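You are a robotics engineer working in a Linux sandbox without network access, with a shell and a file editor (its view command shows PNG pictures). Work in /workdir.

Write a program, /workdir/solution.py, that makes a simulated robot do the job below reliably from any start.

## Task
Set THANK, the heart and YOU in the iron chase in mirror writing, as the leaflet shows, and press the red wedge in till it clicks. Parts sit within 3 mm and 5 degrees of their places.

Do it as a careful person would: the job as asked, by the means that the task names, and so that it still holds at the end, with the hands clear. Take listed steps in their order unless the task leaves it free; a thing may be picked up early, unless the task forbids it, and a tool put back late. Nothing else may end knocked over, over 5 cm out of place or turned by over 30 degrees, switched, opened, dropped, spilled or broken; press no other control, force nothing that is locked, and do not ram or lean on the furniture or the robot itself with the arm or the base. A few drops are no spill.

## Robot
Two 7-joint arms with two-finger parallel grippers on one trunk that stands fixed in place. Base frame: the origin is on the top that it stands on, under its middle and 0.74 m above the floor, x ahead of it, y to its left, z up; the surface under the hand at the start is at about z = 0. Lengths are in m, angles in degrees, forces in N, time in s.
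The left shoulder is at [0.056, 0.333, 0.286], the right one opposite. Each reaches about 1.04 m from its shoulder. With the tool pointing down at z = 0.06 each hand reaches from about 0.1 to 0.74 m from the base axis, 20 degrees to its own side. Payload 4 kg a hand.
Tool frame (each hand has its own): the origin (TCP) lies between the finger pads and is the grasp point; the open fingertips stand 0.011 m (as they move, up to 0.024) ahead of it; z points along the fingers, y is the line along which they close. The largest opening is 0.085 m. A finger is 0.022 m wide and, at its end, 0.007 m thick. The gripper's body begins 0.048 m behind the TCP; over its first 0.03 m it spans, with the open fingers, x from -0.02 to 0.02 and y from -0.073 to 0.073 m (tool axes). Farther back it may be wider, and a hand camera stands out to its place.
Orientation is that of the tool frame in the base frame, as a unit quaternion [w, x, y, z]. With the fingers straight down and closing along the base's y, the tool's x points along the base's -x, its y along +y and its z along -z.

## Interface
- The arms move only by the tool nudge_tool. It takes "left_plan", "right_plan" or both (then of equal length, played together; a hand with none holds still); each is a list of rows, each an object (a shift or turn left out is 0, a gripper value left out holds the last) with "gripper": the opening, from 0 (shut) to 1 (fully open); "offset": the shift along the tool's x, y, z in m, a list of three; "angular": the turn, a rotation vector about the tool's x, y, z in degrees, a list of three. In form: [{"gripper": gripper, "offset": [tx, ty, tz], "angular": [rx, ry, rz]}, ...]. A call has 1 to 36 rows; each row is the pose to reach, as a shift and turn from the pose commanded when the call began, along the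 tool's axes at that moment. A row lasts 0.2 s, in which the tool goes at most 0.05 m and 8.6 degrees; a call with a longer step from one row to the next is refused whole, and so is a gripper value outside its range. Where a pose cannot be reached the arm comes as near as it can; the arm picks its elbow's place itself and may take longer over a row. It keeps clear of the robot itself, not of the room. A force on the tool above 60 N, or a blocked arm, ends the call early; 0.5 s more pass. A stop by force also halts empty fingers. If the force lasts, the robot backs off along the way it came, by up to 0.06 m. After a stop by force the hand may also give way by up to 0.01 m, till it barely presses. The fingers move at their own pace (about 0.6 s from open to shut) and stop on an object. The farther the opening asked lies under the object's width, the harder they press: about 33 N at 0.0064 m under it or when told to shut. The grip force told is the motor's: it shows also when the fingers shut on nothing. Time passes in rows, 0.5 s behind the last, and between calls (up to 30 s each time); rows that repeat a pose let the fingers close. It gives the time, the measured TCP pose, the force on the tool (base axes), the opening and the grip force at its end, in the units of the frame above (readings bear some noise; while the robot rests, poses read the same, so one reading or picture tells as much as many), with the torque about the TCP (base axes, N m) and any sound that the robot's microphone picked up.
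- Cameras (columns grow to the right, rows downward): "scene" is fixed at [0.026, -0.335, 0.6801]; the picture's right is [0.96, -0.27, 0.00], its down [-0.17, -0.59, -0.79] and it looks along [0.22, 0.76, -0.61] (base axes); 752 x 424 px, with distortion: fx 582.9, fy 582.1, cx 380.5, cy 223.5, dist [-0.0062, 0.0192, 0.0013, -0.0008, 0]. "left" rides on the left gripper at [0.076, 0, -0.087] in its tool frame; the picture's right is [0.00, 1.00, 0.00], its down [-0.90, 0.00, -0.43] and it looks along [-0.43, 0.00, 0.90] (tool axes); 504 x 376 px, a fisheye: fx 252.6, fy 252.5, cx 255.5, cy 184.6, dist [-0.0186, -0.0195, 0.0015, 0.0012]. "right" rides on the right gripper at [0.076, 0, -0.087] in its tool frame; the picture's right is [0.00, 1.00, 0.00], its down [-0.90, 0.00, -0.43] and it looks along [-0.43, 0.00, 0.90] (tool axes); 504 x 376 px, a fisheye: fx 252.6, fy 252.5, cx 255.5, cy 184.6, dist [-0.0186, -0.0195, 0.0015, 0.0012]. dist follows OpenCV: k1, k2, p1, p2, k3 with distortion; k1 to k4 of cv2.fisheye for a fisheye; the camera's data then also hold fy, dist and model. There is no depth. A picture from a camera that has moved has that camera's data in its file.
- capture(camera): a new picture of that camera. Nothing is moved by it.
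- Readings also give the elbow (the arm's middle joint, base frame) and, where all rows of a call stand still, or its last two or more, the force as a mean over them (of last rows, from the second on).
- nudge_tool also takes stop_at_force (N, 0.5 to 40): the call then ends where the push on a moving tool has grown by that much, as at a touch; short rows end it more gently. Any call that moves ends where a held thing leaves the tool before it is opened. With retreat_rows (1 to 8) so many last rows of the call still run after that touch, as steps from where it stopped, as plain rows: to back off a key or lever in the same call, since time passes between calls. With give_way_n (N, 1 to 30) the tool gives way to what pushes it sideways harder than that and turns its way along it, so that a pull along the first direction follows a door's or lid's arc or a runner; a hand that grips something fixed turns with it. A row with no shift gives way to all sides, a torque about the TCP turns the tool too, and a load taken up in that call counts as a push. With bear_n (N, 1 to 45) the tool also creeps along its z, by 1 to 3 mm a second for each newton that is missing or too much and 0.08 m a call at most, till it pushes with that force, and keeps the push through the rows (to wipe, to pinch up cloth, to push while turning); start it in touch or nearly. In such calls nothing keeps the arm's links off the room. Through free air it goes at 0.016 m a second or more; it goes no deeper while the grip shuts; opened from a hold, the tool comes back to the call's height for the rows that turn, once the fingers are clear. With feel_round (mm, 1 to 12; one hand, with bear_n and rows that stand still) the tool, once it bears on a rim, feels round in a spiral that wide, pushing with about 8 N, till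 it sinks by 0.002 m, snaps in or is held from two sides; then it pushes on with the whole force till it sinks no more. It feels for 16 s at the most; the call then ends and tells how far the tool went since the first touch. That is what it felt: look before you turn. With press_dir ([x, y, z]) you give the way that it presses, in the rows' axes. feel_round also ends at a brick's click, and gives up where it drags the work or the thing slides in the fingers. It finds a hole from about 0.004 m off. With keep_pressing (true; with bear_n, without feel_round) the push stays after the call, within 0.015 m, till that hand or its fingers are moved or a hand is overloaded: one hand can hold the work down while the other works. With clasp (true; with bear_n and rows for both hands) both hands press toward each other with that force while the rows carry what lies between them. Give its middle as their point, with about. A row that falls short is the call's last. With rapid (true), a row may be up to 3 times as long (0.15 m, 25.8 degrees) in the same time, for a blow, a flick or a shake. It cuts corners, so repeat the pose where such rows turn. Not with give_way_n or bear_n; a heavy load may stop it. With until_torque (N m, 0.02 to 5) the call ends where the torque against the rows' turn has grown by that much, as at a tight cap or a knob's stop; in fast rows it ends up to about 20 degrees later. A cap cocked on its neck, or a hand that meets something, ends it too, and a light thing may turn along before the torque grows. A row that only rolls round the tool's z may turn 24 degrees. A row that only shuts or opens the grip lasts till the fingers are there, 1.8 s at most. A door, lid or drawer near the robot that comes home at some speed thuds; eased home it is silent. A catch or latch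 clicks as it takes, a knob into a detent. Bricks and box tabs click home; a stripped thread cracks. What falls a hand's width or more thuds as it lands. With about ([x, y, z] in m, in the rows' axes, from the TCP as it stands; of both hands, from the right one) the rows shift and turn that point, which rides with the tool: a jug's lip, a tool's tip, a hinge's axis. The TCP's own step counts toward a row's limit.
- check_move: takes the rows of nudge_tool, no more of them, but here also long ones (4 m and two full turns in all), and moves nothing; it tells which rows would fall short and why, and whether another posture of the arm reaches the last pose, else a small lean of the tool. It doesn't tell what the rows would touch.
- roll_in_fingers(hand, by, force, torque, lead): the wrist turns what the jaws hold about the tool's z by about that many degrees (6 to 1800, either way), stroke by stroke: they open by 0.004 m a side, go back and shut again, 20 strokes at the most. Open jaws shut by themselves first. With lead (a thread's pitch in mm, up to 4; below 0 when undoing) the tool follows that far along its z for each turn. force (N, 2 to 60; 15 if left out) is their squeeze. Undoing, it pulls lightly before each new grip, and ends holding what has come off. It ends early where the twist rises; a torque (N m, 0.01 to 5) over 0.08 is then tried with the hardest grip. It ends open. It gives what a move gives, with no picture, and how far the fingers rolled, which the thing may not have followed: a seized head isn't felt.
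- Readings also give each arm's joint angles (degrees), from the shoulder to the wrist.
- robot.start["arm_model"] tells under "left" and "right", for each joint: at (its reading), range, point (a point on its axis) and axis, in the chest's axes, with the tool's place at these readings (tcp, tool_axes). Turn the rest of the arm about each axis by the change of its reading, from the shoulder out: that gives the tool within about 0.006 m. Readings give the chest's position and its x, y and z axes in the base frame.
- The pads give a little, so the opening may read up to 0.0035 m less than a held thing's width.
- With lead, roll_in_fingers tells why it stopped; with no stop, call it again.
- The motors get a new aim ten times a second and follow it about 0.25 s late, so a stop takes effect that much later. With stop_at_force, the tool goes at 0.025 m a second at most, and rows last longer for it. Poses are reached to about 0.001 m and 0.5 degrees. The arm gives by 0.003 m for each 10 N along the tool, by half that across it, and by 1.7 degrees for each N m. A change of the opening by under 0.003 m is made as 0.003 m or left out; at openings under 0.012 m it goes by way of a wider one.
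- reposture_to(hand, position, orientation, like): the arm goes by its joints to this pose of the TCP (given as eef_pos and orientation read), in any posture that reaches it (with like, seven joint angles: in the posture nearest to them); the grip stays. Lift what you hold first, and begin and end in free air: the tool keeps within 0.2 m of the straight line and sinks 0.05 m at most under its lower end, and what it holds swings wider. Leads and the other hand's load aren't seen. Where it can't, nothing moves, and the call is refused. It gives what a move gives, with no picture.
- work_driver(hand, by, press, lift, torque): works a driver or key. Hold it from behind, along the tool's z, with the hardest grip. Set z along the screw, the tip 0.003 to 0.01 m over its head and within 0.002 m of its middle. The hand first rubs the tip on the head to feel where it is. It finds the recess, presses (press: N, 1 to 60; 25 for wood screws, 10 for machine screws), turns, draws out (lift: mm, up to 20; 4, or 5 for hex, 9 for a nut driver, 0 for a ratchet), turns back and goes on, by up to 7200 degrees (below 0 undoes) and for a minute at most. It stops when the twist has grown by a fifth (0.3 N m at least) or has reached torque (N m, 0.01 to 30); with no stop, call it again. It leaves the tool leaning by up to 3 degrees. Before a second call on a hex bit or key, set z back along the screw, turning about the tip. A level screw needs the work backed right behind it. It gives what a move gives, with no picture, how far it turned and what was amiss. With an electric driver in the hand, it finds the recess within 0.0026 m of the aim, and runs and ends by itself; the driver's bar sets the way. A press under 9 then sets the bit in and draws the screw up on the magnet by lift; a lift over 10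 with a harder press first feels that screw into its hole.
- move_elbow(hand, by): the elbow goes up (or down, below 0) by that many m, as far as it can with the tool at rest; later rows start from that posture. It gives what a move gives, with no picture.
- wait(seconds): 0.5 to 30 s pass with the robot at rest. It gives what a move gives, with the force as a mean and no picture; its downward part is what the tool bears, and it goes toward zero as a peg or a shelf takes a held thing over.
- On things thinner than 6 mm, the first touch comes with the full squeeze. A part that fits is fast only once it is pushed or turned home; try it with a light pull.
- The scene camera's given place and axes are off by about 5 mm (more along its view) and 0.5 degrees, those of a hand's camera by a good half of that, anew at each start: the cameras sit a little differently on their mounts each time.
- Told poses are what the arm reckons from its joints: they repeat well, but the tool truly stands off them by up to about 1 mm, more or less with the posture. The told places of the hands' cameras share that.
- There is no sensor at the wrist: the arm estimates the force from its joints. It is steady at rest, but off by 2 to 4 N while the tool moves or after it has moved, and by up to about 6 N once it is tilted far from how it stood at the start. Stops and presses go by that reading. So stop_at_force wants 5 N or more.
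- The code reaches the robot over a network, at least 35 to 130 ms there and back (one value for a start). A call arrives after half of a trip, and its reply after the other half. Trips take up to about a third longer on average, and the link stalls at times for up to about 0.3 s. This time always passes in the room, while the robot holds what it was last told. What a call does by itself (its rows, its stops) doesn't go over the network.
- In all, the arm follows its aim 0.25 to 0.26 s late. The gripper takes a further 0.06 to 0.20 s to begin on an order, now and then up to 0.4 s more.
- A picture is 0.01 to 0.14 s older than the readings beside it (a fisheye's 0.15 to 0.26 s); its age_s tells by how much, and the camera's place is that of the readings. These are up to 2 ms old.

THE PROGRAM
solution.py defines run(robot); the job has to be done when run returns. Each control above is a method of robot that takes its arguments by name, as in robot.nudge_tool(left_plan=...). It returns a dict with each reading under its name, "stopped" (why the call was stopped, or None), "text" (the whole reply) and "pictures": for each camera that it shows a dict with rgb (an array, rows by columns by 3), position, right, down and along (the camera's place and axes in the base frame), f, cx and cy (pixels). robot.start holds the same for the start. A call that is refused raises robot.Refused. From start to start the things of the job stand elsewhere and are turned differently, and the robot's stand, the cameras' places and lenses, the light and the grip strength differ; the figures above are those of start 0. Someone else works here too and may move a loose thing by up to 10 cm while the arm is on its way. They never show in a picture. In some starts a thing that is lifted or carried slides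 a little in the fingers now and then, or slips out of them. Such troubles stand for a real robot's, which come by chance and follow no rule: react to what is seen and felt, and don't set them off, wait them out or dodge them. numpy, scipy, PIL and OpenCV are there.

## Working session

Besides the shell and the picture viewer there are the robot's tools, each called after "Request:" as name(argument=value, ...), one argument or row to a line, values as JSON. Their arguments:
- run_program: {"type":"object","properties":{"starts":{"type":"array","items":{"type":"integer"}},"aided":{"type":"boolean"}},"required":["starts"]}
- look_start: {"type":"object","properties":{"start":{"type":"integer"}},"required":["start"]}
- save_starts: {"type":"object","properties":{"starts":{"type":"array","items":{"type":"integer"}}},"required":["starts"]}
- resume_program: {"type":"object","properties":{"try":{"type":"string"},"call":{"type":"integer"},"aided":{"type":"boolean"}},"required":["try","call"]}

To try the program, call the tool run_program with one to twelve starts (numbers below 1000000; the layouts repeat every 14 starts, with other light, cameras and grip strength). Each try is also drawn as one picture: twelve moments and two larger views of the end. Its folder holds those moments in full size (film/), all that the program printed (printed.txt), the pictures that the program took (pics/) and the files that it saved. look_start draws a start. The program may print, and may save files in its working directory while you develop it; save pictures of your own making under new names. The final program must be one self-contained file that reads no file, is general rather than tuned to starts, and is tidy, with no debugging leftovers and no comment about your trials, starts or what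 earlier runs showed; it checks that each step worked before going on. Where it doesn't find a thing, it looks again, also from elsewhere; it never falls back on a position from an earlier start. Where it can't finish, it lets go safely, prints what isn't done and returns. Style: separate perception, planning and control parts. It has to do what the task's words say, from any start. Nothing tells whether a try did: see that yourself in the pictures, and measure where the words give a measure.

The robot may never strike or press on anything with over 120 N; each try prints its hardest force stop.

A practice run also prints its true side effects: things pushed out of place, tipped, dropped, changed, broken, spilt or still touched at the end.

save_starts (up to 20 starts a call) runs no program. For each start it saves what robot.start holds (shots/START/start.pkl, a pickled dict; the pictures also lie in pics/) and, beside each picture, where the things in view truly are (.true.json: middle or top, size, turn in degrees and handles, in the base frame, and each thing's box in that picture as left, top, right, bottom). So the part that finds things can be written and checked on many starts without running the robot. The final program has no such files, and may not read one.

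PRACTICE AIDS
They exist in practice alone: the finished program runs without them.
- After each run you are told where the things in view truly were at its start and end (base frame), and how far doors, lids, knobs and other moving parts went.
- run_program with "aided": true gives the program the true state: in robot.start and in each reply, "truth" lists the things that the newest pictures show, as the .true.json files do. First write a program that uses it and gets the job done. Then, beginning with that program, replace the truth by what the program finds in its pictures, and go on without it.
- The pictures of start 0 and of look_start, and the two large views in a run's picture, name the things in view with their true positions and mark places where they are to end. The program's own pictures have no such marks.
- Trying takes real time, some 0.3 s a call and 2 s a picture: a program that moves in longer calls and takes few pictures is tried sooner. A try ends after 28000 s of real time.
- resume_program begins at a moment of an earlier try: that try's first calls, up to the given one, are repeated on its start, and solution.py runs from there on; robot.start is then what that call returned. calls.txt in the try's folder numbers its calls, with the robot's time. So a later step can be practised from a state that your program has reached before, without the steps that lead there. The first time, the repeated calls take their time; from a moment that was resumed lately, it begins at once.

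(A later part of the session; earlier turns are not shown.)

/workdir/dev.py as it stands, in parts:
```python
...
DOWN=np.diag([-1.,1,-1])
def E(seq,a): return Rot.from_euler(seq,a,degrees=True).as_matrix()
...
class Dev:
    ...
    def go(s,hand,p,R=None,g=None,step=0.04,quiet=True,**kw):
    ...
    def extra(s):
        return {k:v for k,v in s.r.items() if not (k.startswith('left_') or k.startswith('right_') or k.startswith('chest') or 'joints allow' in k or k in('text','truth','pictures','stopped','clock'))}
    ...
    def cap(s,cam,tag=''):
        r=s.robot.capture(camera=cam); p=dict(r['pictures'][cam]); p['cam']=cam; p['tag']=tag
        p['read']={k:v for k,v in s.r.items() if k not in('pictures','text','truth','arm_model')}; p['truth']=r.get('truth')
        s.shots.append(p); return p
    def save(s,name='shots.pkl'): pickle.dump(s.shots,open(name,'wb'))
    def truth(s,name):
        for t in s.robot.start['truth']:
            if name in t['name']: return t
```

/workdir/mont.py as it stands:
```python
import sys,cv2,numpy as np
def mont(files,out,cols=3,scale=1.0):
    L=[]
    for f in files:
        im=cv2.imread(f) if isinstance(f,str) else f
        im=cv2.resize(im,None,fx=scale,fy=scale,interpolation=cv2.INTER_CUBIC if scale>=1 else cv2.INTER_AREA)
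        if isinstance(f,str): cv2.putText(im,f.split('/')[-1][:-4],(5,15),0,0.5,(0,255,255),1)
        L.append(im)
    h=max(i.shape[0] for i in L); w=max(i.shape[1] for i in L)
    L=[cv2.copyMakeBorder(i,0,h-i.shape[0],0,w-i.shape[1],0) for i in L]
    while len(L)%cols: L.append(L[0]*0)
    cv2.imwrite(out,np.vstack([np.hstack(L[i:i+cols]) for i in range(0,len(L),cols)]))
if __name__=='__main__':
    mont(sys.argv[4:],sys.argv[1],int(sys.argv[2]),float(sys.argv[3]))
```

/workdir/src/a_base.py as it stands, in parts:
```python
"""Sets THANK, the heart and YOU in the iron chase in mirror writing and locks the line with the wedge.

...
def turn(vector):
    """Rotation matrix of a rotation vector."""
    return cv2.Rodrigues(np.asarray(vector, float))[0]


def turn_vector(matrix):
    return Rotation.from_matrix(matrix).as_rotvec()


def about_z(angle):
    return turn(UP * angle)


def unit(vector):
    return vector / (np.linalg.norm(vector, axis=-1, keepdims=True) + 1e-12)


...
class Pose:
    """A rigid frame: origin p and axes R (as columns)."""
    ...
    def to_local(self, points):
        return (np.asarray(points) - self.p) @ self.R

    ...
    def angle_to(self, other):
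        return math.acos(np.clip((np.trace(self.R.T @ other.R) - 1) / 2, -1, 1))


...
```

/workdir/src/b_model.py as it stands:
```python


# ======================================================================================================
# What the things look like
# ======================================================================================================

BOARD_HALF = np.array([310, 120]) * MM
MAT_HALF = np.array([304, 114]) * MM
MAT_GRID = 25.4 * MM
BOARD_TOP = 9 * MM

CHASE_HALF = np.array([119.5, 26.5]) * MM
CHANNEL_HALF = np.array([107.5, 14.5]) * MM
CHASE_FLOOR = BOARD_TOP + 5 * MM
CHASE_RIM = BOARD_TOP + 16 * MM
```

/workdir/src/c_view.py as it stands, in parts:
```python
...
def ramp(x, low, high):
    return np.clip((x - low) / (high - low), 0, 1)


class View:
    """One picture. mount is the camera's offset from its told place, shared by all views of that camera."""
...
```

```bash
cd /workdir && python3 mont.py v/m.png 3 1.0 runs/004_start0/pics/0{03,08,13,20,26,33,40,51,63}_right.png && python3 -c "
import pickle
S=pickle.load(open('runs/004_start0/shots.pkl','rb'))
for i,s in enumerate(S): print(i,s['cam'],s['tag'],[round(x,3) for x in s['position']],[round(x,2) for x in s['along']])
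"
```

```text
0 right t [np.float64(0.228), np.float64(-0.004), np.float64(0.144)] [np.float64(0.43), np.float64(-0.0), np.float64(-0.9)]
1 right t [np.float64(0.243), np.float64(-0.03), np.float64(0.145)] [np.float64(0.21), np.float64(0.37), np.float64(-0.9)]
2 right t [np.float64(0.273), np.float64(-0.031), np.float64(0.145)] [np.float64(-0.22), np.float64(0.37), np.float64(-0.9)]
3 right u [np.float64(0.2), np.float64(0.12), np.float64(0.144)] [np.float64(0.43), np.float64(0.0), np.float64(-0.9)]
4 right u [np.float64(0.214), np.float64(0.092), np.float64(0.144)] [np.float64(0.22), np.float64(0.37), np.float64(-0.9)]
5 right u [np.float64(0.247), np.float64(0.093), np.float64(0.145)] [np.float64(-0.22), np.float64(0.37), np.float64(-0.9)]
6 right s [np.float64(0.311), np.float64(0.088), np.float64(0.144)] [np.float64(0.22), np.float64(0.37), np.float64(-0.9)]
7 right s [np.float64(0.336), np.float64(0.081), np.float64(0.144)] [np.float64(-0.13), np.float64(0.41), np.float64(-0.9)]
8 right h [np.float64(0.144), np.float64(0.161), np.float64(0.144)] [np.float64(0.0), np.float64(0.43), np.float64(-0.9)]
9 right h [np.float64(0.165), np.float64(0.166), np.float64(0.145)] [np.float64(-0.26), np.float64(0.34), np.float64(-0.9)]
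10 right w [np.float64(0.162), np.float64(0.112), np.float64(0.144)] [np.float64(-0.28), np.float64(0.33), np.float64(-0.9)]
11 right w [np.float64(0.143), np.float64(0.106), np.float64(0.145)] [np.float64(0.0), np.float64(0.43), np.float64(-0.91)]
12 right w [np.float64(0.122), np.float64(0.113), np.float64(0.145)] [np.float64(0.27), np.float64(0.33), np.float64(-0.9)]
13 right a [np.float64(0.21), np.float64(0.272), np.float64(0.146)] [np.float64(0.01), np.float64(0.43), np.float64(-0.9)]
14 right a [np.float64(0.191), np.float64(0.281), np.float64(0.144)] [np.float64(0.28), np.float64(0.33), np.float64(-0.9)]
15 right c [np.float64(0.255), np.float64(0.168), np.float64(0.136)] [np.float64(-0.0), np.float64(0.43), np.float64(-0.9)]
16 right c [np.float64(0.256), np.float64(0.266), np.float64(0.136)] [np.float64(0.01), np.float64(0.44), np.float64(-0.9)]
17 right c [np.float64(0.256), np.float64(0.267), np.float64(0.136)] [np.float64(0.01), np.float64(0.44), np.float64(-0.9)]
18 right c [np.float64(0.226), np.float64(0.295), np.float64(0.136)] [np.float64(0.43), np.float64(0.08), np.float64(-0.9)]
19 right c [np.float64(0.225), np.float64(0.194), np.float64(0.137)] [np.float64(0.43), np.float64(0.08), np.float64(-0.9)]
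20 right fing [np.float64(0.3), np.float64(-0.026), np.float64(0.132)] [np.float64(0.0), np.float64(0.42), np.float64(-0.91)]
21 right fing [np.float64(0.301), np.float64(-0.026), np.float64(0.132)] [np.float64(-0.0), np.float64(0.43), np.float64(-0.9)]
22 right fing [np.float64(0.301), np.float64(-0.026), np.float64(0.132)] [np.float64(0.0), np.float64(0.43), np.float64(-0.9)]
23 right fing [np.float64(0.3), np.float64(-0.026), np.float64(0.131)] [np.float64(-0.0), np.float64(0.43), np.float64(-0.9)]
24 right fing [np.float64(0.3), np.float64(-0.026), np.float64(0.132)] [np.float64(0.0), np.float64(0.43), np.float64(-0.9)]
25 left k [np.float64(0.35), np.float64(0.552), np.float64(0.146)] [np.float64(0.43), np.float64(0.0), np.float64(-0.9)]
26 left k [np.float64(0.37), np.float64(0.515), np.float64(0.144)] [np.float64(0.22), np.float64(0.37), np.float64(-0.9)]
27 left y [np.float64(0.23), np.float64(0.605), np.float64(0.143)] [np.float64(0.44), np.float64(-0.0), np.float64(-0.9)]
28 left y [np.float64(0.25), np.float64(0.569), np.float64(0.144)] [np.float64(0.21), np.float64(0.38), np.float64(-0.9)]
29 left e [np.float64(0.219), np.float64(0.554), np.float64(0.144)] [np.float64(0.43), np.float64(0.0), np.float64(-0.9)]
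30 left e [np.float64(0.241), np.float64(0.52), np.float64(0.144)] [np.float64(0.21), np.float64(0.37), np.float64(-0.9)]
31 left o [np.float64(0.128), np.float64(0.597), np.float64(0.144)] [np.float64(0.43), np.float64(-0.0), np.float64(-0.9)]
32 left o [np.float64(0.149), np.float64(0.56), np.float64(0.144)] [np.float64(0.22), np.float64(0.37), np.float64(-0.9)]
33 left heart [np.float64(0.282), np.float64(0.459), np.float64(0.156)] [np.float64(0.43), np.float64(0.01), np.float64(-0.9)]
34 left heart [np.float64(0.309), np.float64(0.411), np.float64(0.156)] [np.float64(0.22), np.float64(0.37), np.float64(-0.9)]
35 left n [np.float64(0.161), np.float64(0.463), np.float64(0.156)] [np.float64(0.28), np.float64(0.02), np.float64(-0.96)]
36 left n [np.float64(0.182), np.float64(0.445), np.float64(0.156)] [np.float64(0.0), np.float64(0.28), np.float64(-0.96)]
37 left grip [np.float64(0.27), np.float64(0.473), np.float64(0.176)] [np.float64(0.0), np.float64(-1.0), np.float64(-0.08)]
38 scene grip [np.float64(0.026), np.float64(-0.335), np.float64(0.68)] [np.float64(0.22), np.float64(0.76), np.float64(-0.61)]
39 left grip [np.float64(0.27), np.float64(0.473), np.float64(0.177)] [np.float64(0.0), np.float64(-1.0), np.float64(-0.08)]
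40 scene grip [np.float64(0.026), np.float64(-0.335), np.float64(0.68)] [np.float64(0.22), np.float64(0.76), np.float64(-0.61)]
41 left grip [np.float64(0.27), np.float64(0.473), np.float64(0.177)] [np.float64(0.0), np.float64(-1.0), np.float64(-0.08)]
```

View /workdir/v/m.png

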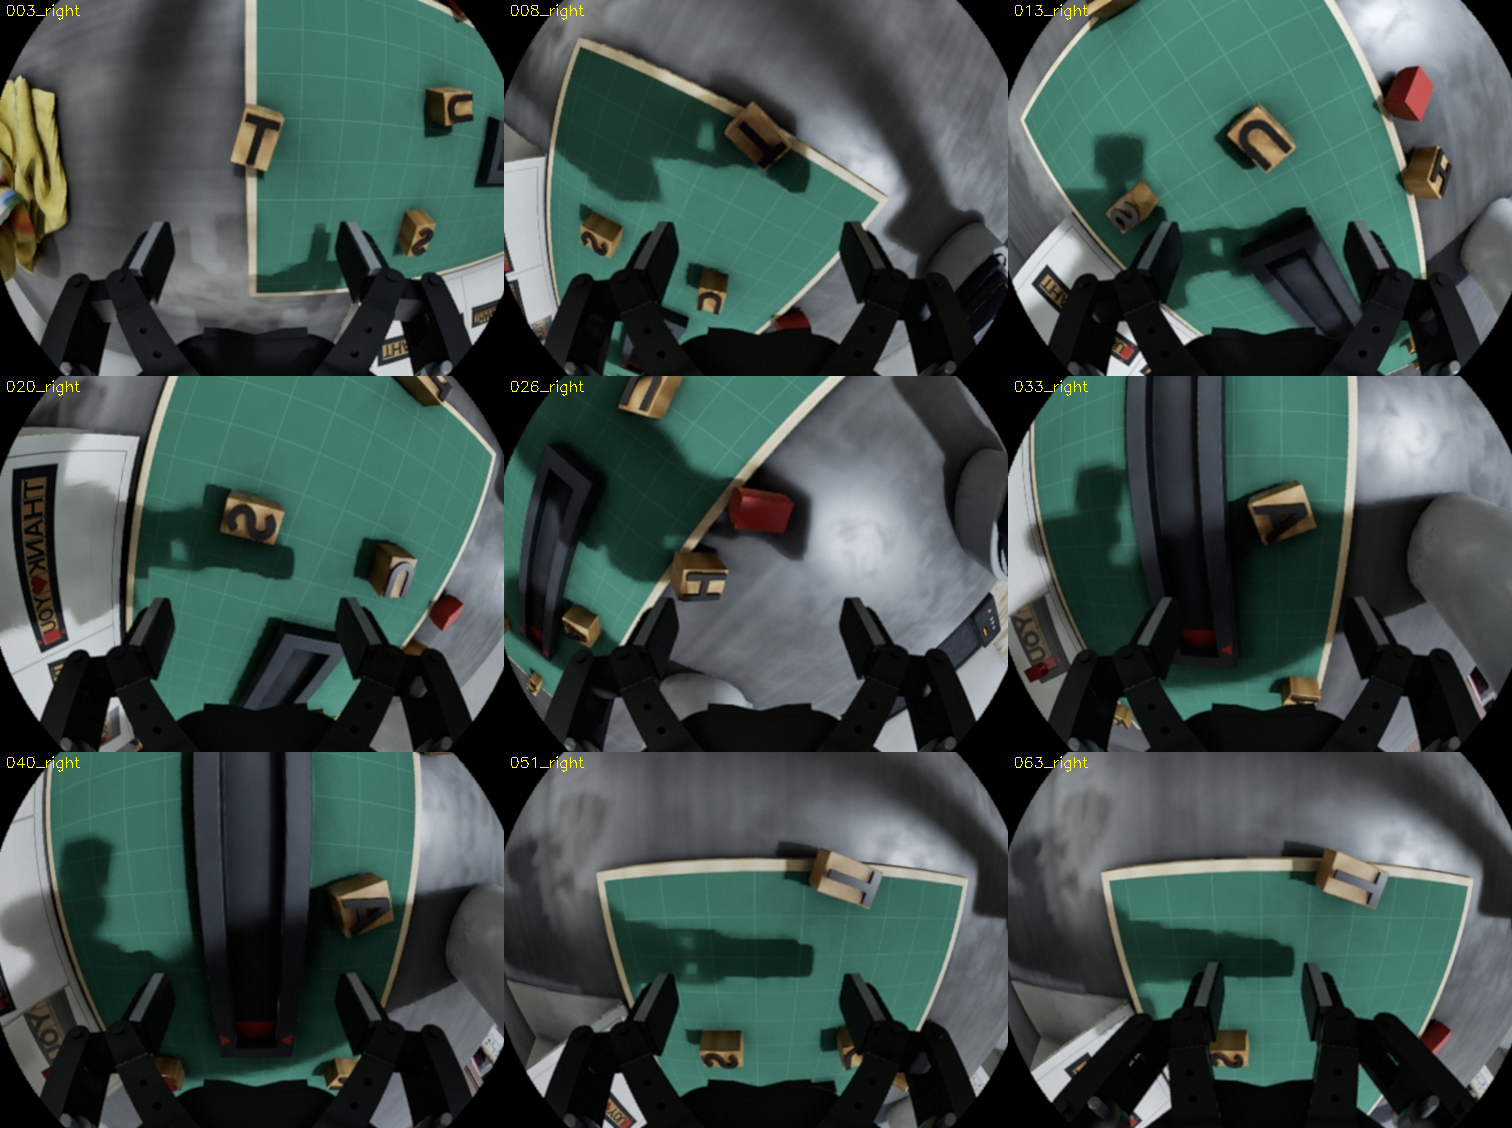

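```bash
cd /workdir && cat > t.py <<'E'
import json,glob,pickle,numpy as np
for s in range(14):
    T={}
    for f in glob.glob(f'shots/{s}/pics/*.true.json'):
        for t in json.load(open(f))['things']: T[t['name']]=t
    o=[]
    for n,t in sorted(T.items()):
        if 'block' in n or 'wedge' in n:
            k=n.split()[1] if 'letter' in n else n[0].upper()
            if k in 'se': continue
            o.append(f"{k}({t['centre'][0]*1000:.0f},{t['centre'][1]*1000:.0f},y{t['yaw']:.0f}"+(f",T{t['tilt']}" if t['tilt'] else '')+')')
    print(s,' '.join(o))
S=pickle.load(open('shots/0/start.pkl','rb'))
m=S['arm_model']
for h in m:
    print(h, m[h] if not isinstance(m[h],dict) else {k:v for k,v in m[h].items()})
    break
print([ (pickle.load(open(f'shots/{s}/start.pkl','rb'))['right_eef_pos'],pickle.load(open(f'shots/{s}/start.pkl','rb'))['left_eef_pos']) for s in (1,5,7,10)])
E
python3 t.py
```

```text
0 H(338,459,y90) a(200,304,y112) h(144,192,y111,T31) k(391,551,y169) n(178,461,y-108) o(170,596,y-140) t(258,-4,y74) u(230,119,y14) y(272,605,y177) L(142,136,y114,T21)
1 H(333,284,y132) a(136,-9,y122,T90) h(216,32,y-9) k(254,346,y-91) n(129,335,y-51,T90) o(137,178,y-4) t(233,-53,y-177) u(201,150,y71) y(133,281,y-100,T90) L(162,42,y-9)
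2 H(329,372,y-153) a(314,300,y-137) h(273,80,y77) k(166,571,y-96) n(209,539,y10) o(135,474,y-158,T90) t(245,10,y158) u(310,2,y135) y(199,255,y81) L(196,193,y-143)
3 H(342,388,y89) a(264,89,y-134) h(127,147,y-106,T90) k(382,590,y65) n(284,483,y-132) o(222,585,y3) t(217,77,y-33) u(391,18,y142) y(309,339,y-2) L(190,256,y22)
4 H(324,421,y174) a(313,190,y-61) h(262,-42,y90,T90) k(299,597,y-1) n(145,571,y-131,T22) o(179,521,y101) t(219,56,y-63) u(348,-5,y149) y(173,282,y-63) L(261,140,y-83)
5 H(326,485,y-87) a(368,16,y15) h(278,71,y47) k(198,595,y149) n(273,460,y34) o(171,478,y24) t(117,52,y-13) u(130,197,y102,T90) y(163,323,y164) L(171,239,y-109)
6 H(349,416,y-65) a(200,249,y-159) h(210,142,y-98) k(135,382,y38,T90) n(163,448,y167) o(328,600,y-102) t(180,-43,y58) u(163,156,y138) y(242,458,y41) L(388,0,y-139)
7 H(334,248,y-132) a(129,58,y-81,T90) h(141,173,y105,T25) k(143,232,y-11) n(211,535,y120,T90) o(201,389,y136) t(242,-56,y24) u(241,22,y-71) y(134,298,y-118,T90) L(131,97,y11,T90)
8 H(330,299,y-50) a(140,8,y43,T18) h(130,123,y176,T90) k(183,361,y5) n(374,467,y-57) o(245,398,y-75) t(239,-103,y-97) u(289,-30,y-119) y(324,425,y33) L(173,295,y128)
9 H(351,167,y-71) a(324,74,y-103) h(130,348,y-11,T90) k(200,148,y-12) n(200,337,y-177) o(185,428,y99) t(127,8,y170) u(296,16,y-72) y(280,454,y-144) L(392,12,y-128)
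10 H(355,475,y142) a(201,146,y-155) h(302,71,y-5) k(161,294,y-99) n(169,350,y18) o(236,483,y-161) t(202,71,y148) u(295,-35,y-56,T90) y(390,619,y-150,T24) L(332,4,y164)
11 H(326,485,y-87) a(144,184,y-92,T25) h(395,9,y137) k(294,604,y108) n(348,623,y-177,T25) o(183,608,y-113) t(255,5,y-36) u(350,-6,y-85) y(181,295,y145) L(246,116,y-160)
12 H(370,520,y30) a(127,83,y-146,T90) h(177,275,y25) k(199,217,y152) n(196,399,y-134) o(175,344,y42) t(218,12,y-25) u(214,92,y-71) y(312,593,y134) L(224,154,y-114)
13 H(329,436,y150) a(319,-7,y-105) h(228,87,y27) k(174,355,y-33) n(180,623,y-135,T20) o(165,411,y71) t(160,35,y139) u(194,266,y-106) y(323,598,y159) L(189,172,y132)
left {'at': [-52.59, 4.98, 21.58, 92.94, -1.84, 82.44, -105.68], 'range': [[-175.0, 175.0], [-126.0, 126.0], [-175.0, 175.0], [2.0, 145.0], [-175.0, 175.0], [-117.0, 117.0], [-175.0, 175.0]], 'point': [[0.06, 0.33, -0.1283], [0.0557, 0.3333, 0.0], [0.0618, 0.3516, 0.2096], [0.079, 0.3644, 0.419], [0.1409, 0.5616, 0.3913], [0.1694, 0.6627, 0.3774], [0.1695, 0.6626, 0.2099]], 'axis': [[0.0, 0.0, -1.0], [-0.7943, 0.6075, 0.0], [0.0527, 0.0689, 0.9962], [-0.9612, 0.2738, 0.0319], [0.2675, 0.9545, -0.1317], [-0.9629, 0.2699, 0.0], [-0.0001, -0.0001, -1.0]], 'slides': [False, False, False, False, False, False, False], 'tcp': [0.1695, 0.6626, 0.0679], 'tool_axes': [[-1.0, -0.0004, 0.0001], [-0.0004, 1.0, -0.0001], [-0.0001, -0.0001, -1.0]]}
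[([0.3748, 0.0231, 0.2774], [0.3577, 0.5317, 0.3335]), ([0.3707, 0.0618, 0.3017], [0.3863, 0.5613, 0.3428]), ([0.3754, 0.0245, 0.3466], [0.4074, 0.6321, 0.2731]), ([0.3715, 0.056, 0.2687], [0.3837, 0.5166, 0.3238])]
```

```bash
cd /workdir && cat > solution.py <<'E'
import sys,time; sys.path.insert(0,'/workdir')
from dev import *
def run(robot):
    d=Dev(robot)
    def show(tag):
        r=d.r; print(tag,np.round(np.array(r['right_eef_pos'])*1000,1),'F',r['right_ft_force'],'w',r['right_gripper_width'],r['right_grasp_force'],r['stopped'],d.extra())
    def snap(tag):
        d.r=robot.wait(seconds=0.6); return d.cap('right',tag)
    ch=np.array(d.truth('iron chase')['centre'])
    def put(name,w,ys,tilt,top):
        t=d.truth(name); c=np.array(t['centre']); Rp=E('z',t['yaw']); G=E('y',tilt)@DOWN
        a=G[:,2]; tip=np.array([-(11-w/2+1.5)/1000,0,(top-8)/1000+0.011*abs(a[0])]); g=tip-a*0.0233
        base=np.array([c[0],c[1],0.009]); p=base+Rp@g; R=Rp@G
        d.go('right',p+[0,0,0.1],R,g=0.5); d.go('right',p+[0,0,0.03],R); snap(name+' pre')
        d.go('right',p,R,step=0.015); d.go('right',p,R); show('at piece')
        d.go('right',p,R,g=0.0); show('closed'); snap(name+' closed')
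        d.go('right',p+[0,0,0.05],R); snap(name+' lifted')
        Rc=E('z',-90); p=np.array([ch[0],ch[1]+ys,0.014])+Rc@g; R=Rc@G
        d.go('right',p+[0,0.002,0.04],R); d.go('right',p+[0,0.002,0.015],R,step=0.01); show('hover'); snap(name+' hover')
        for dx in (0,0.0006,-0.0006,0.0012,-0.0012):
            d.go('right',p+[dx,0.002,0.015],R); show('adj'); 
            d.go('right',p+[dx,0.002,0.001],R,step=0.002,stop_at_force=6); show('down')
            if d.r['right_eef_pos'][2]<p[2]+0.006: break
            snap('on rim')
        snap(name+' in')
        q=np.array(d.r['right_eef_pos']); d.go('right',q+[0,-0.0035,0],R,step=0.001,stop_at_force=6); show('slide')
        q=np.array(d.r['right_eef_pos']); d.go('right',q,R,g=0.45); show('open'); d.go('right',q+[0,0,0.04],R); snap(name+' done')
        return q,R
    put('letter t',19,-0.1075+0.0095,0,20.5)
    q,R=put('wedge',18,0.1075-0.009-0.0005,12,20)
    d.go('right',q+[0,0,0.03],R,g=0.0); d.go('right',q+[0,0,0.03],R)
    a=R[:,2]; tip=np.array([ch[0],ch[1]+0.1075-0.009+0.008,0.034]); p=tip-a*0.0237
    d.go('right',p+[0,0,0.015],R); snap('over wedge')
    for f in (6,12,20,30,40):
        d.go('right',p-[0,0,0.012],R,step=0.002,stop_at_force=f); show(f'press {f}')
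    print(d.r['text'][:900])
    d.go('right',p+[0,0,0.04],R); snap('end')
    d.save()
E
```

```text
(no output)
```

Request:
run_program(
  starts=[11],
  aided=true,
)

```text
start 11: the program ran to its end; ended at 66 s after 63 calls; force stops 0; side effects: none; picture: runs/007_start11/film.png
truly, at the start (base frame, m): letter t block middle [0.255, 0.005, 0.021], turned -36.0 degrees; letter h block middle [0.395, 0.009, 0.021], turned 137.0 degrees; letter a block middle [0.144, 0.184, 0.016], turned -92.0 degrees; letter n block middle [0.348, 0.623, 0.016], turned -177.0 degrees; letter k block middle [0.294, 0.604, 0.021], turned 108.0 degrees; heart block middle [0.326, 0.485, 0.021], turned -87.0 degrees; letter y block middle [0.181, 0.295, 0.021], turned 145.0 degrees; letter o block middle [0.183, 0.608, 0.021], turned -113.0 degrees; letter u block middle [0.35, -0.006, 0.021], turned -85.0 degrees; locking wedge middle [0.246, 0.116, 0.019], turned -160.0 degrees; letter s block middle [0.326, 0.115, 0.021], turned -87.0 degrees; wood type leaflet middle [0.5, 0.3, 0.133], turned -90.0 degrees; letter e block middle [0.261, 0.555, 0.021], turned -2.0 degrees; iron chase middle [0.256, 0.3, 0.017], turned -90.0 degrees; wood type project board middle [0.276, 0.3, 0.005], turned -90.0 degrees; yellow rainbow t-shirt middle [0.294, -0.249, 0.033], its own corners (two of the hem, then the upper outer ends) [[0.228, -0.252, 0.002], [0.284, -0.254, 0.001], [0.322, -0.347, 0.001], [0.236, -0.171, 0.006]], the middle of its top edge [0.377, -0.255, 0.002], 20% lying open
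truly, at the end (base frame, m): letter t block middle [0.256, 0.203, 0.026], turned -90.0 degrees; letter h block middle [0.395, 0.009, 0.021], turned 137.0 degrees; letter a block middle [0.144, 0.184, 0.016], turned -92.0 degrees; letter n block middle [0.348, 0.623, 0.016], turned -177.0 degrees; letter k block middle [0.295, 0.604, 0.021], turned 108.0 degrees; heart block middle [0.326, 0.485, 0.021], turned -87.0 degrees; letter y block middle [0.181, 0.295, 0.021], turned 145.0 degrees; letter o block middle [0.183, 0.608, 0.021], turned -113.0 degrees; letter u block middle [0.35, -0.006, 0.021], turned -85.0 degrees; locking wedge middle [0.256, 0.399, 0.024], turned -90.0 degrees; iron chase middle [0.256, 0.3, 0.017], turned -90.0 degrees; wood type project board middle [0.276, 0.3, 0.005], turned -90.0 degrees; letter e block middle [0.261, 0.555, 0.021], turned -2.0 degrees; wood type leaflet middle [0.5, 0.3, 0.133], turned -90.0 degrees; letter s block middle [0.326, 0.115, 0.021], turned -87.0 degrees
n the row's line, as far along as the tool got {'stopped in row 7 (right hand)': "the force on the tool changed by as much as was asked; the commanded pose now lies on the row's line, as far along as the tool got"}
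right to [0.256  0.4016 0.0452] at [0.2566 0.4026 0.0611] F [-0.9, -1.8, 2.6] w 0.0 30.9 q [78.1, 68.4, 16.6, 36.4, -20.6, 65.3, 23.7] stopped stopped in row 9 (right hand): the force on the tool changed by as much as was asked; the commanded pose now lies on the row's line, as far along as the tool got {'stopped in row 9 (right hand)': "the force on the tool changed by as much as was asked; the commanded pose now lies on the row's line, as far along as the tool got"}
press 20 [256.6 402.6  61.1] F [-0.9, -1.8, 2.6] w 0.0 30.9 stopped in row 9 (right hand): the force on the tool changed by as much as was asked; the commanded pose now lies on the row's line, as far along as the tool got {'stopped in row 9 (right hand)': "the force on the tool changed by as much as was asked; the commanded pose now lies on the row's line, as far along as the tool got"}
right to [0.256  0.4016 0.0452] at [0.2562 0.4025 0.06  ] F [-1.7, -6.4, 18.1] w 0.0 30.4 q [78.2, 68.3, 16.6, 36.9, -20.5, 64.7, 23.2] stopped None {'heard': 'snap'}
press 30 [256.2 402.5  60. ] F [-1.7, -6.4, 18.1] w 0.0 30.4 None {'heard': 'snap'}
right to [0.256  0.4016 0.0452] at [0.2564 0.4027 0.0598] F [-4.1, -14.2, 34.7] w 0.0 30.7 q [77.8, 68.3, 16.1, 37.0, -20.6, 64.5, 23.8] stopped None {}
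press 40 [256.4 402.7  59.8] F [-4.1, -14.2, 34.7] w 0.0 30.7 None {}
clock: 63.7
left_eef_pos: [0.339, 0.5273, 0.3568]
left_orientation: [0.0, 0.0, 1.0, 0.0]
left_ft_force: [0.0, 0.1, 0.0]
left_ft_torque: [-0.01, 0.04, 0.01]
left_gripper_width: 0.0851
left_grasp_force: 0.0
left_joint angles: [-21.2, 3.8, 15.6, 93.5, -1.0, 82.8, -143.2]
left_elbow: [0.086, 0.346, 0.706]
right_eef_pos: [0.2564, 0.4027, 0.0598]
right_orientation: [-0.078, 0.704, 0.702, 0.076]
right_ft_force: [-4.1, -14.2, 34.7]
right_ft_torque: [-0.33, 0.04, 0.17]
right_gripper_width: 0.0
right_grasp_force: 30.7
right_joint angles: [77.8, 68.3, 16.1, 37.0, -20.6, 64.5, 23.8]
right_elbow: [0.1479, 0.052, 0.4399]
right joints allow a turn about the tool's z of: [210.0, -160.0]
chest position: [0.0, -0.0001, 0.2858]
chest axes: [[1.0, 0.0, 0.0003], [0.0, 1.0, 0.0004], [-0.0003, -0.0004, 1.0]]
right to [0.256  0.4016 0.0972] at [0.2549 0.4005 0.0684] F [1.3, -0.6, -1.1] w 0.0 33.1 q [77.8, 68.2, 16.0, 35.3, -19.8, 67.2, 23.4] stopped None {}
```

```bash
cd /workdir && grep -v '^right to' runs/007_start11/printed.txt | cut -c1-150 | head -32; ls runs/007_start11/pics | grep png | tr '\n' ' '; python3 - <<'E'
import pickle,cv2
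from mont import mont
S=pickle.load(open('runs/007_start11/shots.pkl','rb'))
L=[]
for s in S:
    im=s['rgb'][:,:,::-1][20:330,100:410].copy(); cv2.putText(im,s['tag'],(5,15),0,0.5,(0,255,255),1); L.append(im)
mont(L,'v/m.png',5,1.0)
E
```

```text
at piece [253.5   7.5  45.6] F [-1.6, -2.7, 0.1] w 0.0429 0.2 None {}
closed [251.6   6.6  43.8] F [-2.2, -2.6, 1.1] w 0.0281 40.6 None {}
hover [255.7 206.   64.7] F [-2.2, -0.7, 1.1] w 0.0281 40.5 None {}
adj [256.4 206.8  64.7] F [-1.7, -0.4, 0.0] w 0.0281 40.8 None {}
down [255.8 207.5  51.2] F [-0.7, 0.5, 0.6] w 0.0281 40.6 None {}
slide [255.8 205.4  51.2] F [-1.9, 3.2, -0.3] w 0.0281 40.8 None {}
open [255.7 203.7  51.1] F [-2.7, 0.4, -0.5] w 0.0389 0.0 None {}
at piece [244.6 115.9  46.8] F [-1.4, -1.9, 0.1] w 0.0429 0.0 None {}
closed [244.5 115.9  45.7] F [-2.4, -0.4, 0.1] w 0.0281 40.6 None {}
hover [255.4 399.   66.9] F [-0.7, -0.1, -1.0] w 0.0281 40.7 None {}
adj [255.4 399.1  65.7] F [-0.1, -0.4, -0.4] w 0.0281 41.3 None {}
down [256.8 396.9  52.1] F [-1.2, -4.7, 1.6] w 0.0281 41.0 None {}
slide [256.5 396.   52.5] F [-2.4, 0.9, 0.3] w 0.0281 41.1 None {}
open [256.6 394.6  52.6] F [-1.9, -1.2, -0.6] w 0.0389 0.1 None {}
press 6 [256.5 402.3  61.1] F [-0.2, -1.0, 0.5] w 0.0 30.8 stopped in row 9 (right hand): the force on the tool changed by as much as was asked; the c
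press 12 [256.4 402.4  61.2] F [0.1, -1.2, 0.9] w 0.0 30.8 stopped in row 7 (right hand): the force on the tool changed by as much as was asked; the c
press 20 [256.6 402.6  61.1] F [-0.9, -1.8, 2.6] w 0.0 30.9 stopped in row 9 (right hand): the force on the tool changed by as much as was asked; the 
press 30 [256.2 402.5  60. ] F [-1.7, -6.4, 18.1] w 0.0 30.4 None {'heard': 'snap'}
press 40 [256.4 402.7  59.8] F [-4.1, -14.2, 34.7] w 0.0 30.7 None {}
clock: 63.7
left_eef_pos: [0.339, 0.5273, 0.3568]
left_orientation: [0.0, 0.0, 1.0, 0.0]
left_ft_force: [0.0, 0.1, 0.0]
left_ft_torque: [-0.01, 0.04, 0.01]
left_gripper_width: 0.0851
left_grasp_force: 0.0
left_joint angles: [-21.2, 3.8, 15.6, 93.5, -1.0, 82.8, -143.2]
left_elbow: [0.086, 0.346, 0.706]
right_eef_pos: [0.2564, 0.4027, 0.0598]
right_orientation: [-0.078, 0.704, 0.702, 0.076]
right_ft_force: [-4.1, -14.2, 34.7]
right_ft_torque: [-0.33, 0.04, 0.17]
000_left.png 000_right.png 000_scene.png 004_right.png 010_right.png 013_right.png 018_right.png 023_right.png 029_right.png 034_right.png 039_right.png 043_right.png 048_right.png 052_right.png 058_right.png 064_right.png 074_right.png 
```

View /workdir/v/m.png

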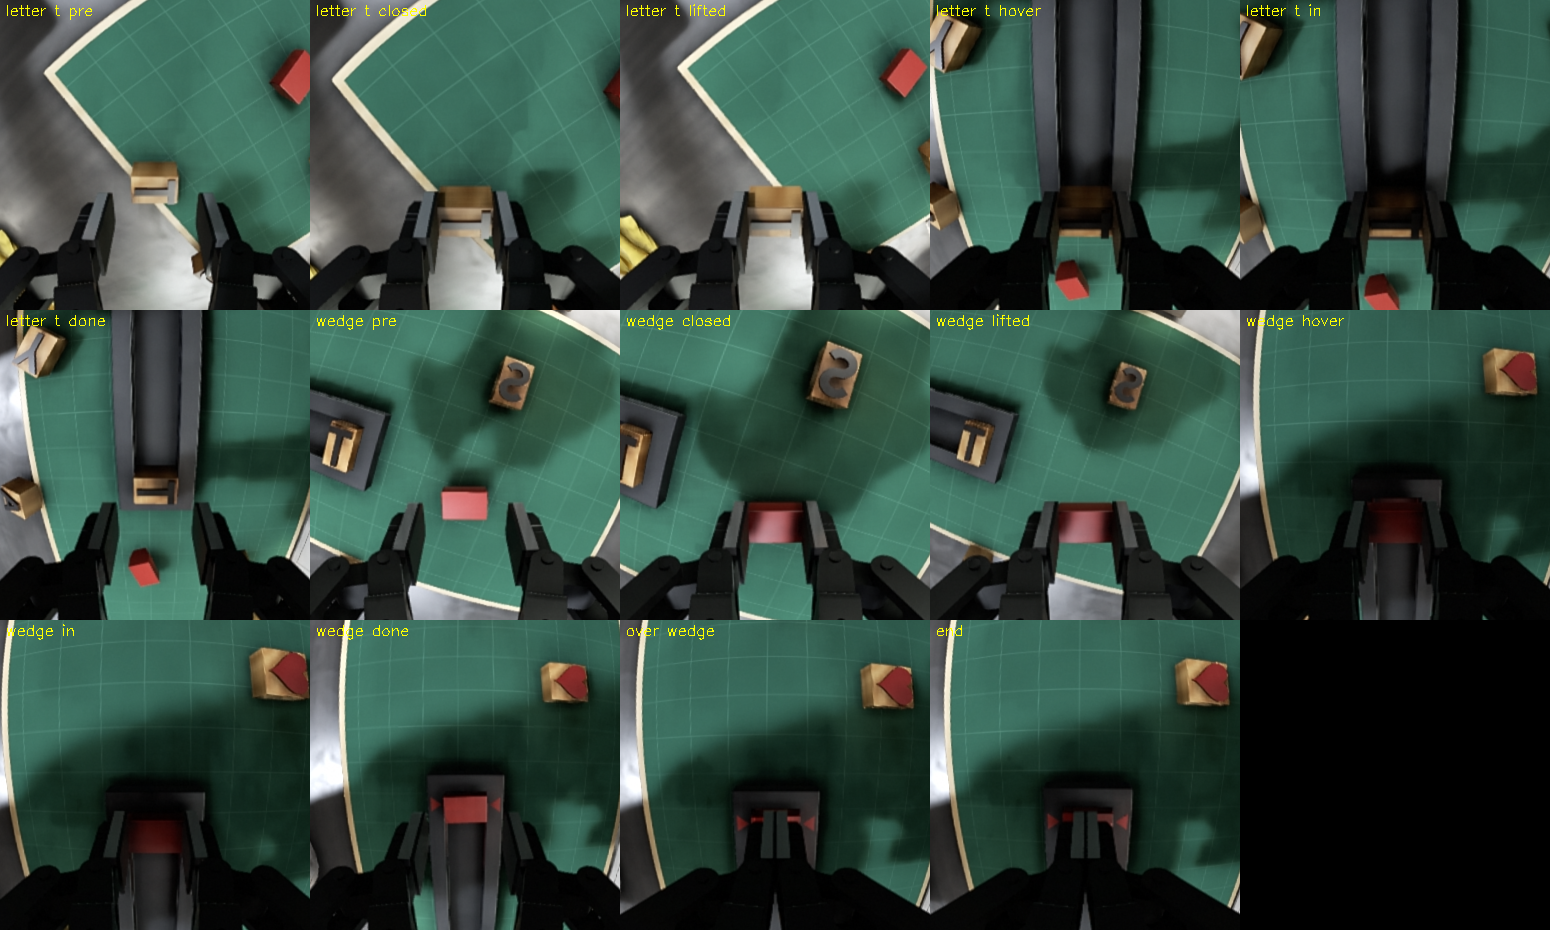

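```bash
cd /workdir && cat > src/g_reach.py <<'E'


# ======================================================================================================
# Planning: what an arm can reach, and by which way
# ======================================================================================================

SHOULDERS = {"left": np.array([0.06, 0.33, 0.286]), "right": np.array([0.06, -0.33, 0.286])}
UPPER_ARM, FOREARM, WRIST_TO_TCP = 0.4208, 0.3143, 0.3095
WRIST_RANGE = (0.262, 0.718)
TOOL_DOWN = np.diag([1.0, -1.0, -1.0])  # fingers down, camera towards +x


def posture(side, p, R):
    """Wrist distance, elbow height and the three wrist angles of the elbow-up posture, for stacks of tool poses."""
    wrist = p - WRIST_TO_TCP * R[..., 2] - SHOULDERS[side]
    distance, radial = np.linalg.norm(wrist, axis=-1), unit(wrist * (1, 1, 0))
    lift = np.arcsin(wrist[..., 2] / distance) + np.arccos(
        np.clip((UPPER_ARM ** 2 + distance ** 2 - FOREARM ** 2) / (2 * UPPER_ARM * distance), -1, 1))
    elbow = UPPER_ARM * (np.cos(lift)[..., None] * radial + np.sin(lift)[..., None] * UP)
    forearm, sideways = unit(wrist - elbow), np.cross(radial, UP)
    m = np.stack([np.cross(sideways, forearm), sideways, forearm], axis=-2) @ R
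    twist = np.arctan2(m[..., 1, 0] - m[..., 0, 1], m[..., 0, 0] + m[..., 1, 1])
    swing = np.arctan2(m[..., 1, 2], np.abs(m[..., 0, 2]) + 0.1) * np.sign(m[..., 0, 2])
    bend = np.arccos(np.clip(m[..., 2, 2], -1, 1)) * -np.sign(m[..., 0, 2])
    return distance, elbow[..., 2] + SHOULDERS[side][2], swing, bend, twist - swing


def strain(side, p, R):
    """How awkward tool poses are for an arm: about 0 when easy, infinite when out of reach."""
    distance, _, swing, bend, roll = posture(side, p, R)
    reached = ((distance > WRIST_RANGE[0]) & (distance < WRIST_RANGE[1]) & (np.abs(bend) < 110 * DEG)
               & (np.abs(roll) < 140 * DEG) & (np.abs(heading(side, p, R)[5]) < 140 * DEG))
    cost = (ramp(np.abs(roll), 90 * DEG, 140 * DEG) + ramp(np.abs(swing), 30 * DEG, 90 * DEG)
            + ramp(-bend, -10 * DEG, 30 * DEG) + ramp(distance, 0.69, 0.73) + ramp(-distance, -0.29, -0.25))
    return np.where(reached, 0.3 * cost, np.inf)


def heading(side, p, R):
    """Coordinates in which straight lines are natural for the arm: the wrist's bearing and radius from the
    shoulder, the TCP's height, the tool's lean (outward, sideways) and its roll from 'camera outward'."""
    wrist = p - WRIST_TO_TCP * R[..., 2] - SHOULDERS[side]
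    radial = unit(wrist * (1, 1, 0))
    m = np.stack([radial, np.cross(radial, UP), radial * 0 - UP], axis=-2) @ R
    return (np.arctan2(wrist[..., 1], wrist[..., 0]), np.hypot(wrist[..., 0], wrist[..., 1]), p[..., 2],
            m[..., 0, 2], m[..., 1, 2], np.arctan2(m[..., 1, 0] - m[..., 0, 1], m[..., 0, 0] + m[..., 1, 1]))


def from_heading(side, bearing, radius, height, outward, sideways, roll):
    lean = np.array([-sideways, outward, 0])
    R = about_z(bearing) @ TOOL_DOWN @ turn(unit(lean) * math.asin(np.linalg.norm(lean))) @ about_z(roll)
    wrist = SHOULDERS[side] + radius * np.array([math.cos(bearing), math.sin(bearing), 0])
    return Pose((*(wrist + WRIST_TO_TCP * R[:, 2])[:2], height), R)


def swing_between(side, start, end, rise=0.0):
    """Poses on the arm's natural way from start to end, arched by rise."""
    a, b = (np.array(heading(side, pose.p, pose.R)) for pose in (start, end))
    count = max(2, math.ceil(np.abs((b - a) / (0.06, 0.03, 0.03, 0.08, 0.08, 0.1)).max()))
    poses = []
    for t in np.arange(1, count) / count:
        at = a + t * (b - a)
        at[2] += rise * math.sin(math.pi * t) ** 0.5
        poses.append(from_heading(side, *at))
    return poses + [end]


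def looking_at(point, bearing, slope, distance):
    """The tool pose whose camera sees point a little above the fingers, from that bearing and slope off vertical."""
    eye = point + distance * np.array([math.cos(bearing) * math.sin(slope), math.sin(bearing) * math.sin(slope),
                                       math.cos(slope)])
    R = about_z(bearing) @ turn((0, slope - 15 * DEG, 0)) @ TOOL_DOWN
    return Pose(eye - R @ CAMERA_ON_TOOL, R)
E
cat >> src/b_model.py <<'E'

CAMERA_ON_TOOL = np.array([76, 0, -87]) * MM
FULL_OPENING = 85 * MM
E
cat > src/k_arm.py <<'E'


# ======================================================================================================
# Control: one arm
# ======================================================================================================


class Arm:
    """Moves one hand and takes its pictures. Rows count from the commanded pose, so that is kept as aim."""

    def __init__(self, robot, side):
        self.robot, self.side, self.reply = robot, side, robot.start
        self.aim, self.opening = self.pose, self.width
        self.mount = np.zeros(6)
        self.heard = ""

    def reading(self, name):
        return self.reply[f"{self.side}_{name}"]

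    @property
    def pose(self):
        w, x, y, z = self.reading("orientation")
        return Pose(self.reading("eef_pos"), Rotation.from_quat((x, y, z, w)).as_matrix())

    @property
    def width(self):
        return self.reading("gripper_width")

    def rows(self, poses):
        return [{"offset": self.aim.to_local(pose.p).tolist(),
                 "angular": (turn_vector(self.aim.R.T @ pose.R) / DEG).tolist(),
                 "gripper": float(np.clip(self.opening / FULL_OPENING, 0, 1))} for pose in poses]

    def follow(self, waypoints, step=40 * MM, rest=0, **options):
        """Goes through the waypoints in straight lines, then rests for some rows. Tells whether it arrived."""
        poses = [self.aim]
        for end in waypoints:
            start = poses[-1]
            shift, spin = end.p - start.p, turn_vector(start.R.T @ end.R)
            count = max(1, math.ceil(np.linalg.norm(shift) / step), math.ceil(np.linalg.norm(spin) / (7.5 * DEG)))
            poses += [Pose(start.p + shift * t, start.R @ turn(spin * t)) for t in np.arange(1, count + 1) / count]
        poses = poses[1:] + poses[-1:] * rest
        while poses:
            count = next((i for i, pose in enumerate(poses) if i == 36 or pose.angle_to(self.aim) > 170 * DEG),
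                         len(poses))
            part, poses = poses[:count], poses[count:]
            self.reply = self.robot.nudge_tool(**{f"{self.side}_plan": self.rows(part)}, **options)
            self.heard += str(self.reply.get("heard", ""))
            if self.reply["stopped"] or "out of reach" in self.reply["text"]:
                self.aim = self.pose
                return False
            self.aim = part[-1]
        return True

    def set_opening(self, opening):
        self.opening = opening
        return self.follow([self.aim])

    def look(self):
        picture = self.robot.capture(camera=self.side)["pictures"][self.side]
        return View(self.side, picture, self.mount)
E
cat > build.py <<'E'
import glob
def source(upto='z'):
    return ''.join(open(f).read() for f in sorted(glob.glob('/workdir/src/*.py')) if f.split('/')[-1][0]<=upto)
def load(g):
    for f in sorted(glob.glob('/workdir/src/*.py')):
        exec(compile(open(f).read(),f,'exec'),g)
if __name__=='__main__':
    open('/workdir/solution.py','w').write(source())
E
cat > solution.py <<'E'
import sys,time,pickle; sys.path.insert(0,'/workdir')
import build; build.load(globals())
def run(robot):
    y0=0.2 if any(abs(t['centre'][1]-0.2)<0.01 for t in robot.start['truth'] if 'chase' in t['name'] or 'leaflet' in t['name']) else 0.3
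    arms={s:Arm(robot,s) for s in SHOULDERS}
    shots=[]
    def visit(arm,pose,tag):
        st=strain(arm.side,pose.p,pose.R)
        if not np.isfinite(st): print('skip',tag); return
        ok=arm.follow(swing_between(arm.side,arm.aim,pose),rest=3)
        e=arm.pose; q=posture(arm.side,pose.p,pose.R)
        print(tag,ok,np.round((e.p-pose.p)*1000,1),np.round(turn_vector(e.R@pose.R.T)/DEG,2),'elb',round(float(q[1]),2),arm.reading('elbow')[2],np.round(np.array(q[2:])/DEG),arm.reading('joint angles')[4:])
        r=robot.capture(camera=arm.side); p=dict(r['pictures'][arm.side]); p.update(cam=arm.side,tag=tag,read={k:v for k,v in arm.reply.items() if k not in('pictures','text','truth')},truth=r.get('truth')); shots.append(p)
    def cam(x,y,z,bearing,tilt=0):
        R=about_z(bearing*DEG)@turn((0,tilt*DEG,0))@TOOL_DOWN
        return Pose(np.array([x,y,z])-R@CAMERA_ON_TOOL,R)
    R_=[(0.22,y0-0.33,0.22,-50),(0.33,y0-0.27,0.2,0),(0.27,y0-0.2,0.2,90),(0.17,y0-0.17,0.22,160),(0.24,y0-0.05,0.2,90),(0.33,y0,0.2,0),(0.26,y0+0.08,0.2,90)]
    for i,c in enumerate(R_): visit(arms['right'],cam(*c),f'R{i}')
    a=arms['right']; a.follow(swing_between('right',a.aim,Pose((0.36,-0.2,0.25),about_z(0.4)@TOOL_DOWN)))
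    L_=[(0.26,0.68,0.22,90),(0.17,0.62,0.22,160),(0.36,0.6,0.2,20),(0.33,0.47,0.2,-60),(0.4,0.42,0.24,0),(0.33,0.28,0.22,-90)]
    for i,c in enumerate(L_): visit(arms['left'],cam(*c),f'L{i}')
    pickle.dump(shots,open('shots.pkl','wb'))
E
```

```text
(no output)
```

Request:
run_program(
  starts=[1],
  aided=true,
)

```text
start 1: the program ran to its end; ended at 67 s after 28 calls; force stops 0; side effects: none; picture: runs/008_start1/film.png
truly, at the start (base frame, m): letter t block middle [0.233, -0.053, 0.021], turned -177.0 degrees; letter h block middle [0.216, 0.032, 0.021], turned -9.0 degrees; letter a block middle [0.136, -0.009, 0.012], turned 122.0 degrees; letter n block middle [0.129, 0.335, 0.011], turned -51.0 degrees; letter k block middle [0.254, 0.346, 0.021], turned -91.0 degrees; heart block middle [0.333, 0.284, 0.021], turned 132.0 degrees; letter y block middle [0.133, 0.281, 0.014], turned -100.0 degrees; letter o block middle [0.137, 0.178, 0.012], turned -4.0 degrees; letter u block middle [0.201, 0.15, 0.021], turned 71.0 degrees; locking wedge middle [0.162, 0.042, 0.019], turned -9.0 degrees; letter s block middle [0.326, 0.015, 0.021], turned -87.0 degrees; wood type leaflet middle [0.5, 0.2, 0.133], turned -90.0 degrees; letter e block middle [0.261, 0.455, 0.021], turned -2.0 degrees; iron chase middle [0.256, 0.2, 0.017], turned -90.0 degrees; wood type project board middle [0.276, 0.2, 0.005], turned -90.0 degrees; pebble middle [0.722, 0.681, 0.199], turned -150.0 degrees
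truly, at the end (base frame, m): letter t block middle [0.233, -0.053, 0.021], turned -177.0 degrees; letter h block middle [0.216, 0.032, 0.021], turned -9.0 degrees; letter a block middle [0.136, -0.009, 0.012], turned 122.0 degrees; letter n block middle [0.129, 0.335, 0.011], turned -51.0 degrees; letter k block middle [0.254, 0.346, 0.021], turned -91.0 degrees; heart block middle [0.333, 0.284, 0.021], turned 132.0 degrees; letter y block middle [0.133, 0.281, 0.014], turned -100.0 degrees; letter o block middle [0.137, 0.178, 0.012], turned -4.0 degrees; letter u block middle [0.201, 0.15, 0.021], turned 71.0 degrees; locking wedge middle [0.162, 0.042, 0.019], turned -9.0 degrees; letter e block middle [0.261, 0.455, 0.021], turned -2.0 degrees; iron chase middle [0.256, 0.2, 0.017], turned -90.0 degrees; wood type project board middle [0.276, 0.2, 0.005], turned -90.0 degrees; wood type leaflet middle [0.5, 0.2, 0.133], turned -90.0 degrees; yellow rainbow t-shirt middle [0.294, -0.349, 0.033], its own corners (two of the hem, then the upper outer ends) [[0.228, -0.352, 0.002], [0.284, -0.354, 0.001], [0.322, -0.447, 0.001], [0.237, -0.271, 0.006]], the middle of its top edge [0.377, -0.355, 0.002], 20% lying open; letter s block middle [0.326, 0.015, 0.021], turned -87.0 degrees
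R0 True [ 0.8  0.4 -0.1] [-0.15 -0.06  0.1 ] elb 0.7 0.6909 [ -0.  36. 117.] [-16.1, 38.1, -97.3]
R1 True [ 0.4  0.1 -0.6] [0.23 0.23 0.  ] elb 0.68 0.6769 [-0. 35. 53.] [-16.4, 36.1, -35.3]
R2 True [-0.2  0.4  0.2] [-0.   -0.16 -0.08] elb 0.68 0.68 [ -0.  35. -40.] [-1.4, 35.0, 41.0]
R3 True [ 0.4 -0.2 -0.6] [-0.04 -0.23 -0.04] elb 0.67 0.67 [ -0.  43. -99.] [10.2, 43.4, 88.4]
R4 True [ 0.1 -0.2 -0.5] [ 0.08 -0.08  0.16] elb 0.64 0.6451 [ -0.  45. -24.] [-1.9, 44.8, 26.1]
R5 True [0.3 0.1 0.4] [0.   0.   0.34] elb 0.59 0.576 [-0. 59. 70.] [-21.1, 61.4, -54.1]
R6 True [0.  0.1 0.3] [-0.24 -0.08 -0.16] elb 0.58 0.5809 [ -0.  60. -21.] [-2.2, 59.8, 22.0]
L0 True [-0.1 -0.2  0.3] [ 0.    0.16 -0.16] elb 0.68 0.6818 [ -0.  40. -36.] [-8.7, 40.6, -26.4]
L1 True [ 0.1 -0.3  0. ] [ 0.07 -0.25 -0.17] elb 0.69 0.683 [  -0.   39. -104.] [-17.5, 40.3, -84.5]
L2 True [-0.1 -0.5 -0.1] [0.21 0.15 0.28] elb 0.68 0.678 [-0. 35. 27.] [1.8, 35.5, 24.8]
L3 True [ 0.5 -0.   0.3] [ 0.   0.  -0.1] elb 0.68 0.6798 [ -0.  34. 102.] [14.9, 35.0, 85.9]
L4 True [-0.5 -0.1 -0.5] [ 0.11 -0.11 -0.11] elb 0.7 0.6999 [-0. 41. 19.] [4.3, 40.7, 14.2]
L5 True [ 0.2 -0.2 -0.1] [ 0.08  0.08 -0.16] elb 0.7 0.692 [-0. 36. 96.] [15.7, 37.2, 78.2]
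```

```bash
cd /workdir && python3 mont.py v/m.png 4 0.8 $(ls runs/008_start1/pics/*.png | grep -v scene)
```

```text
(no output)
```

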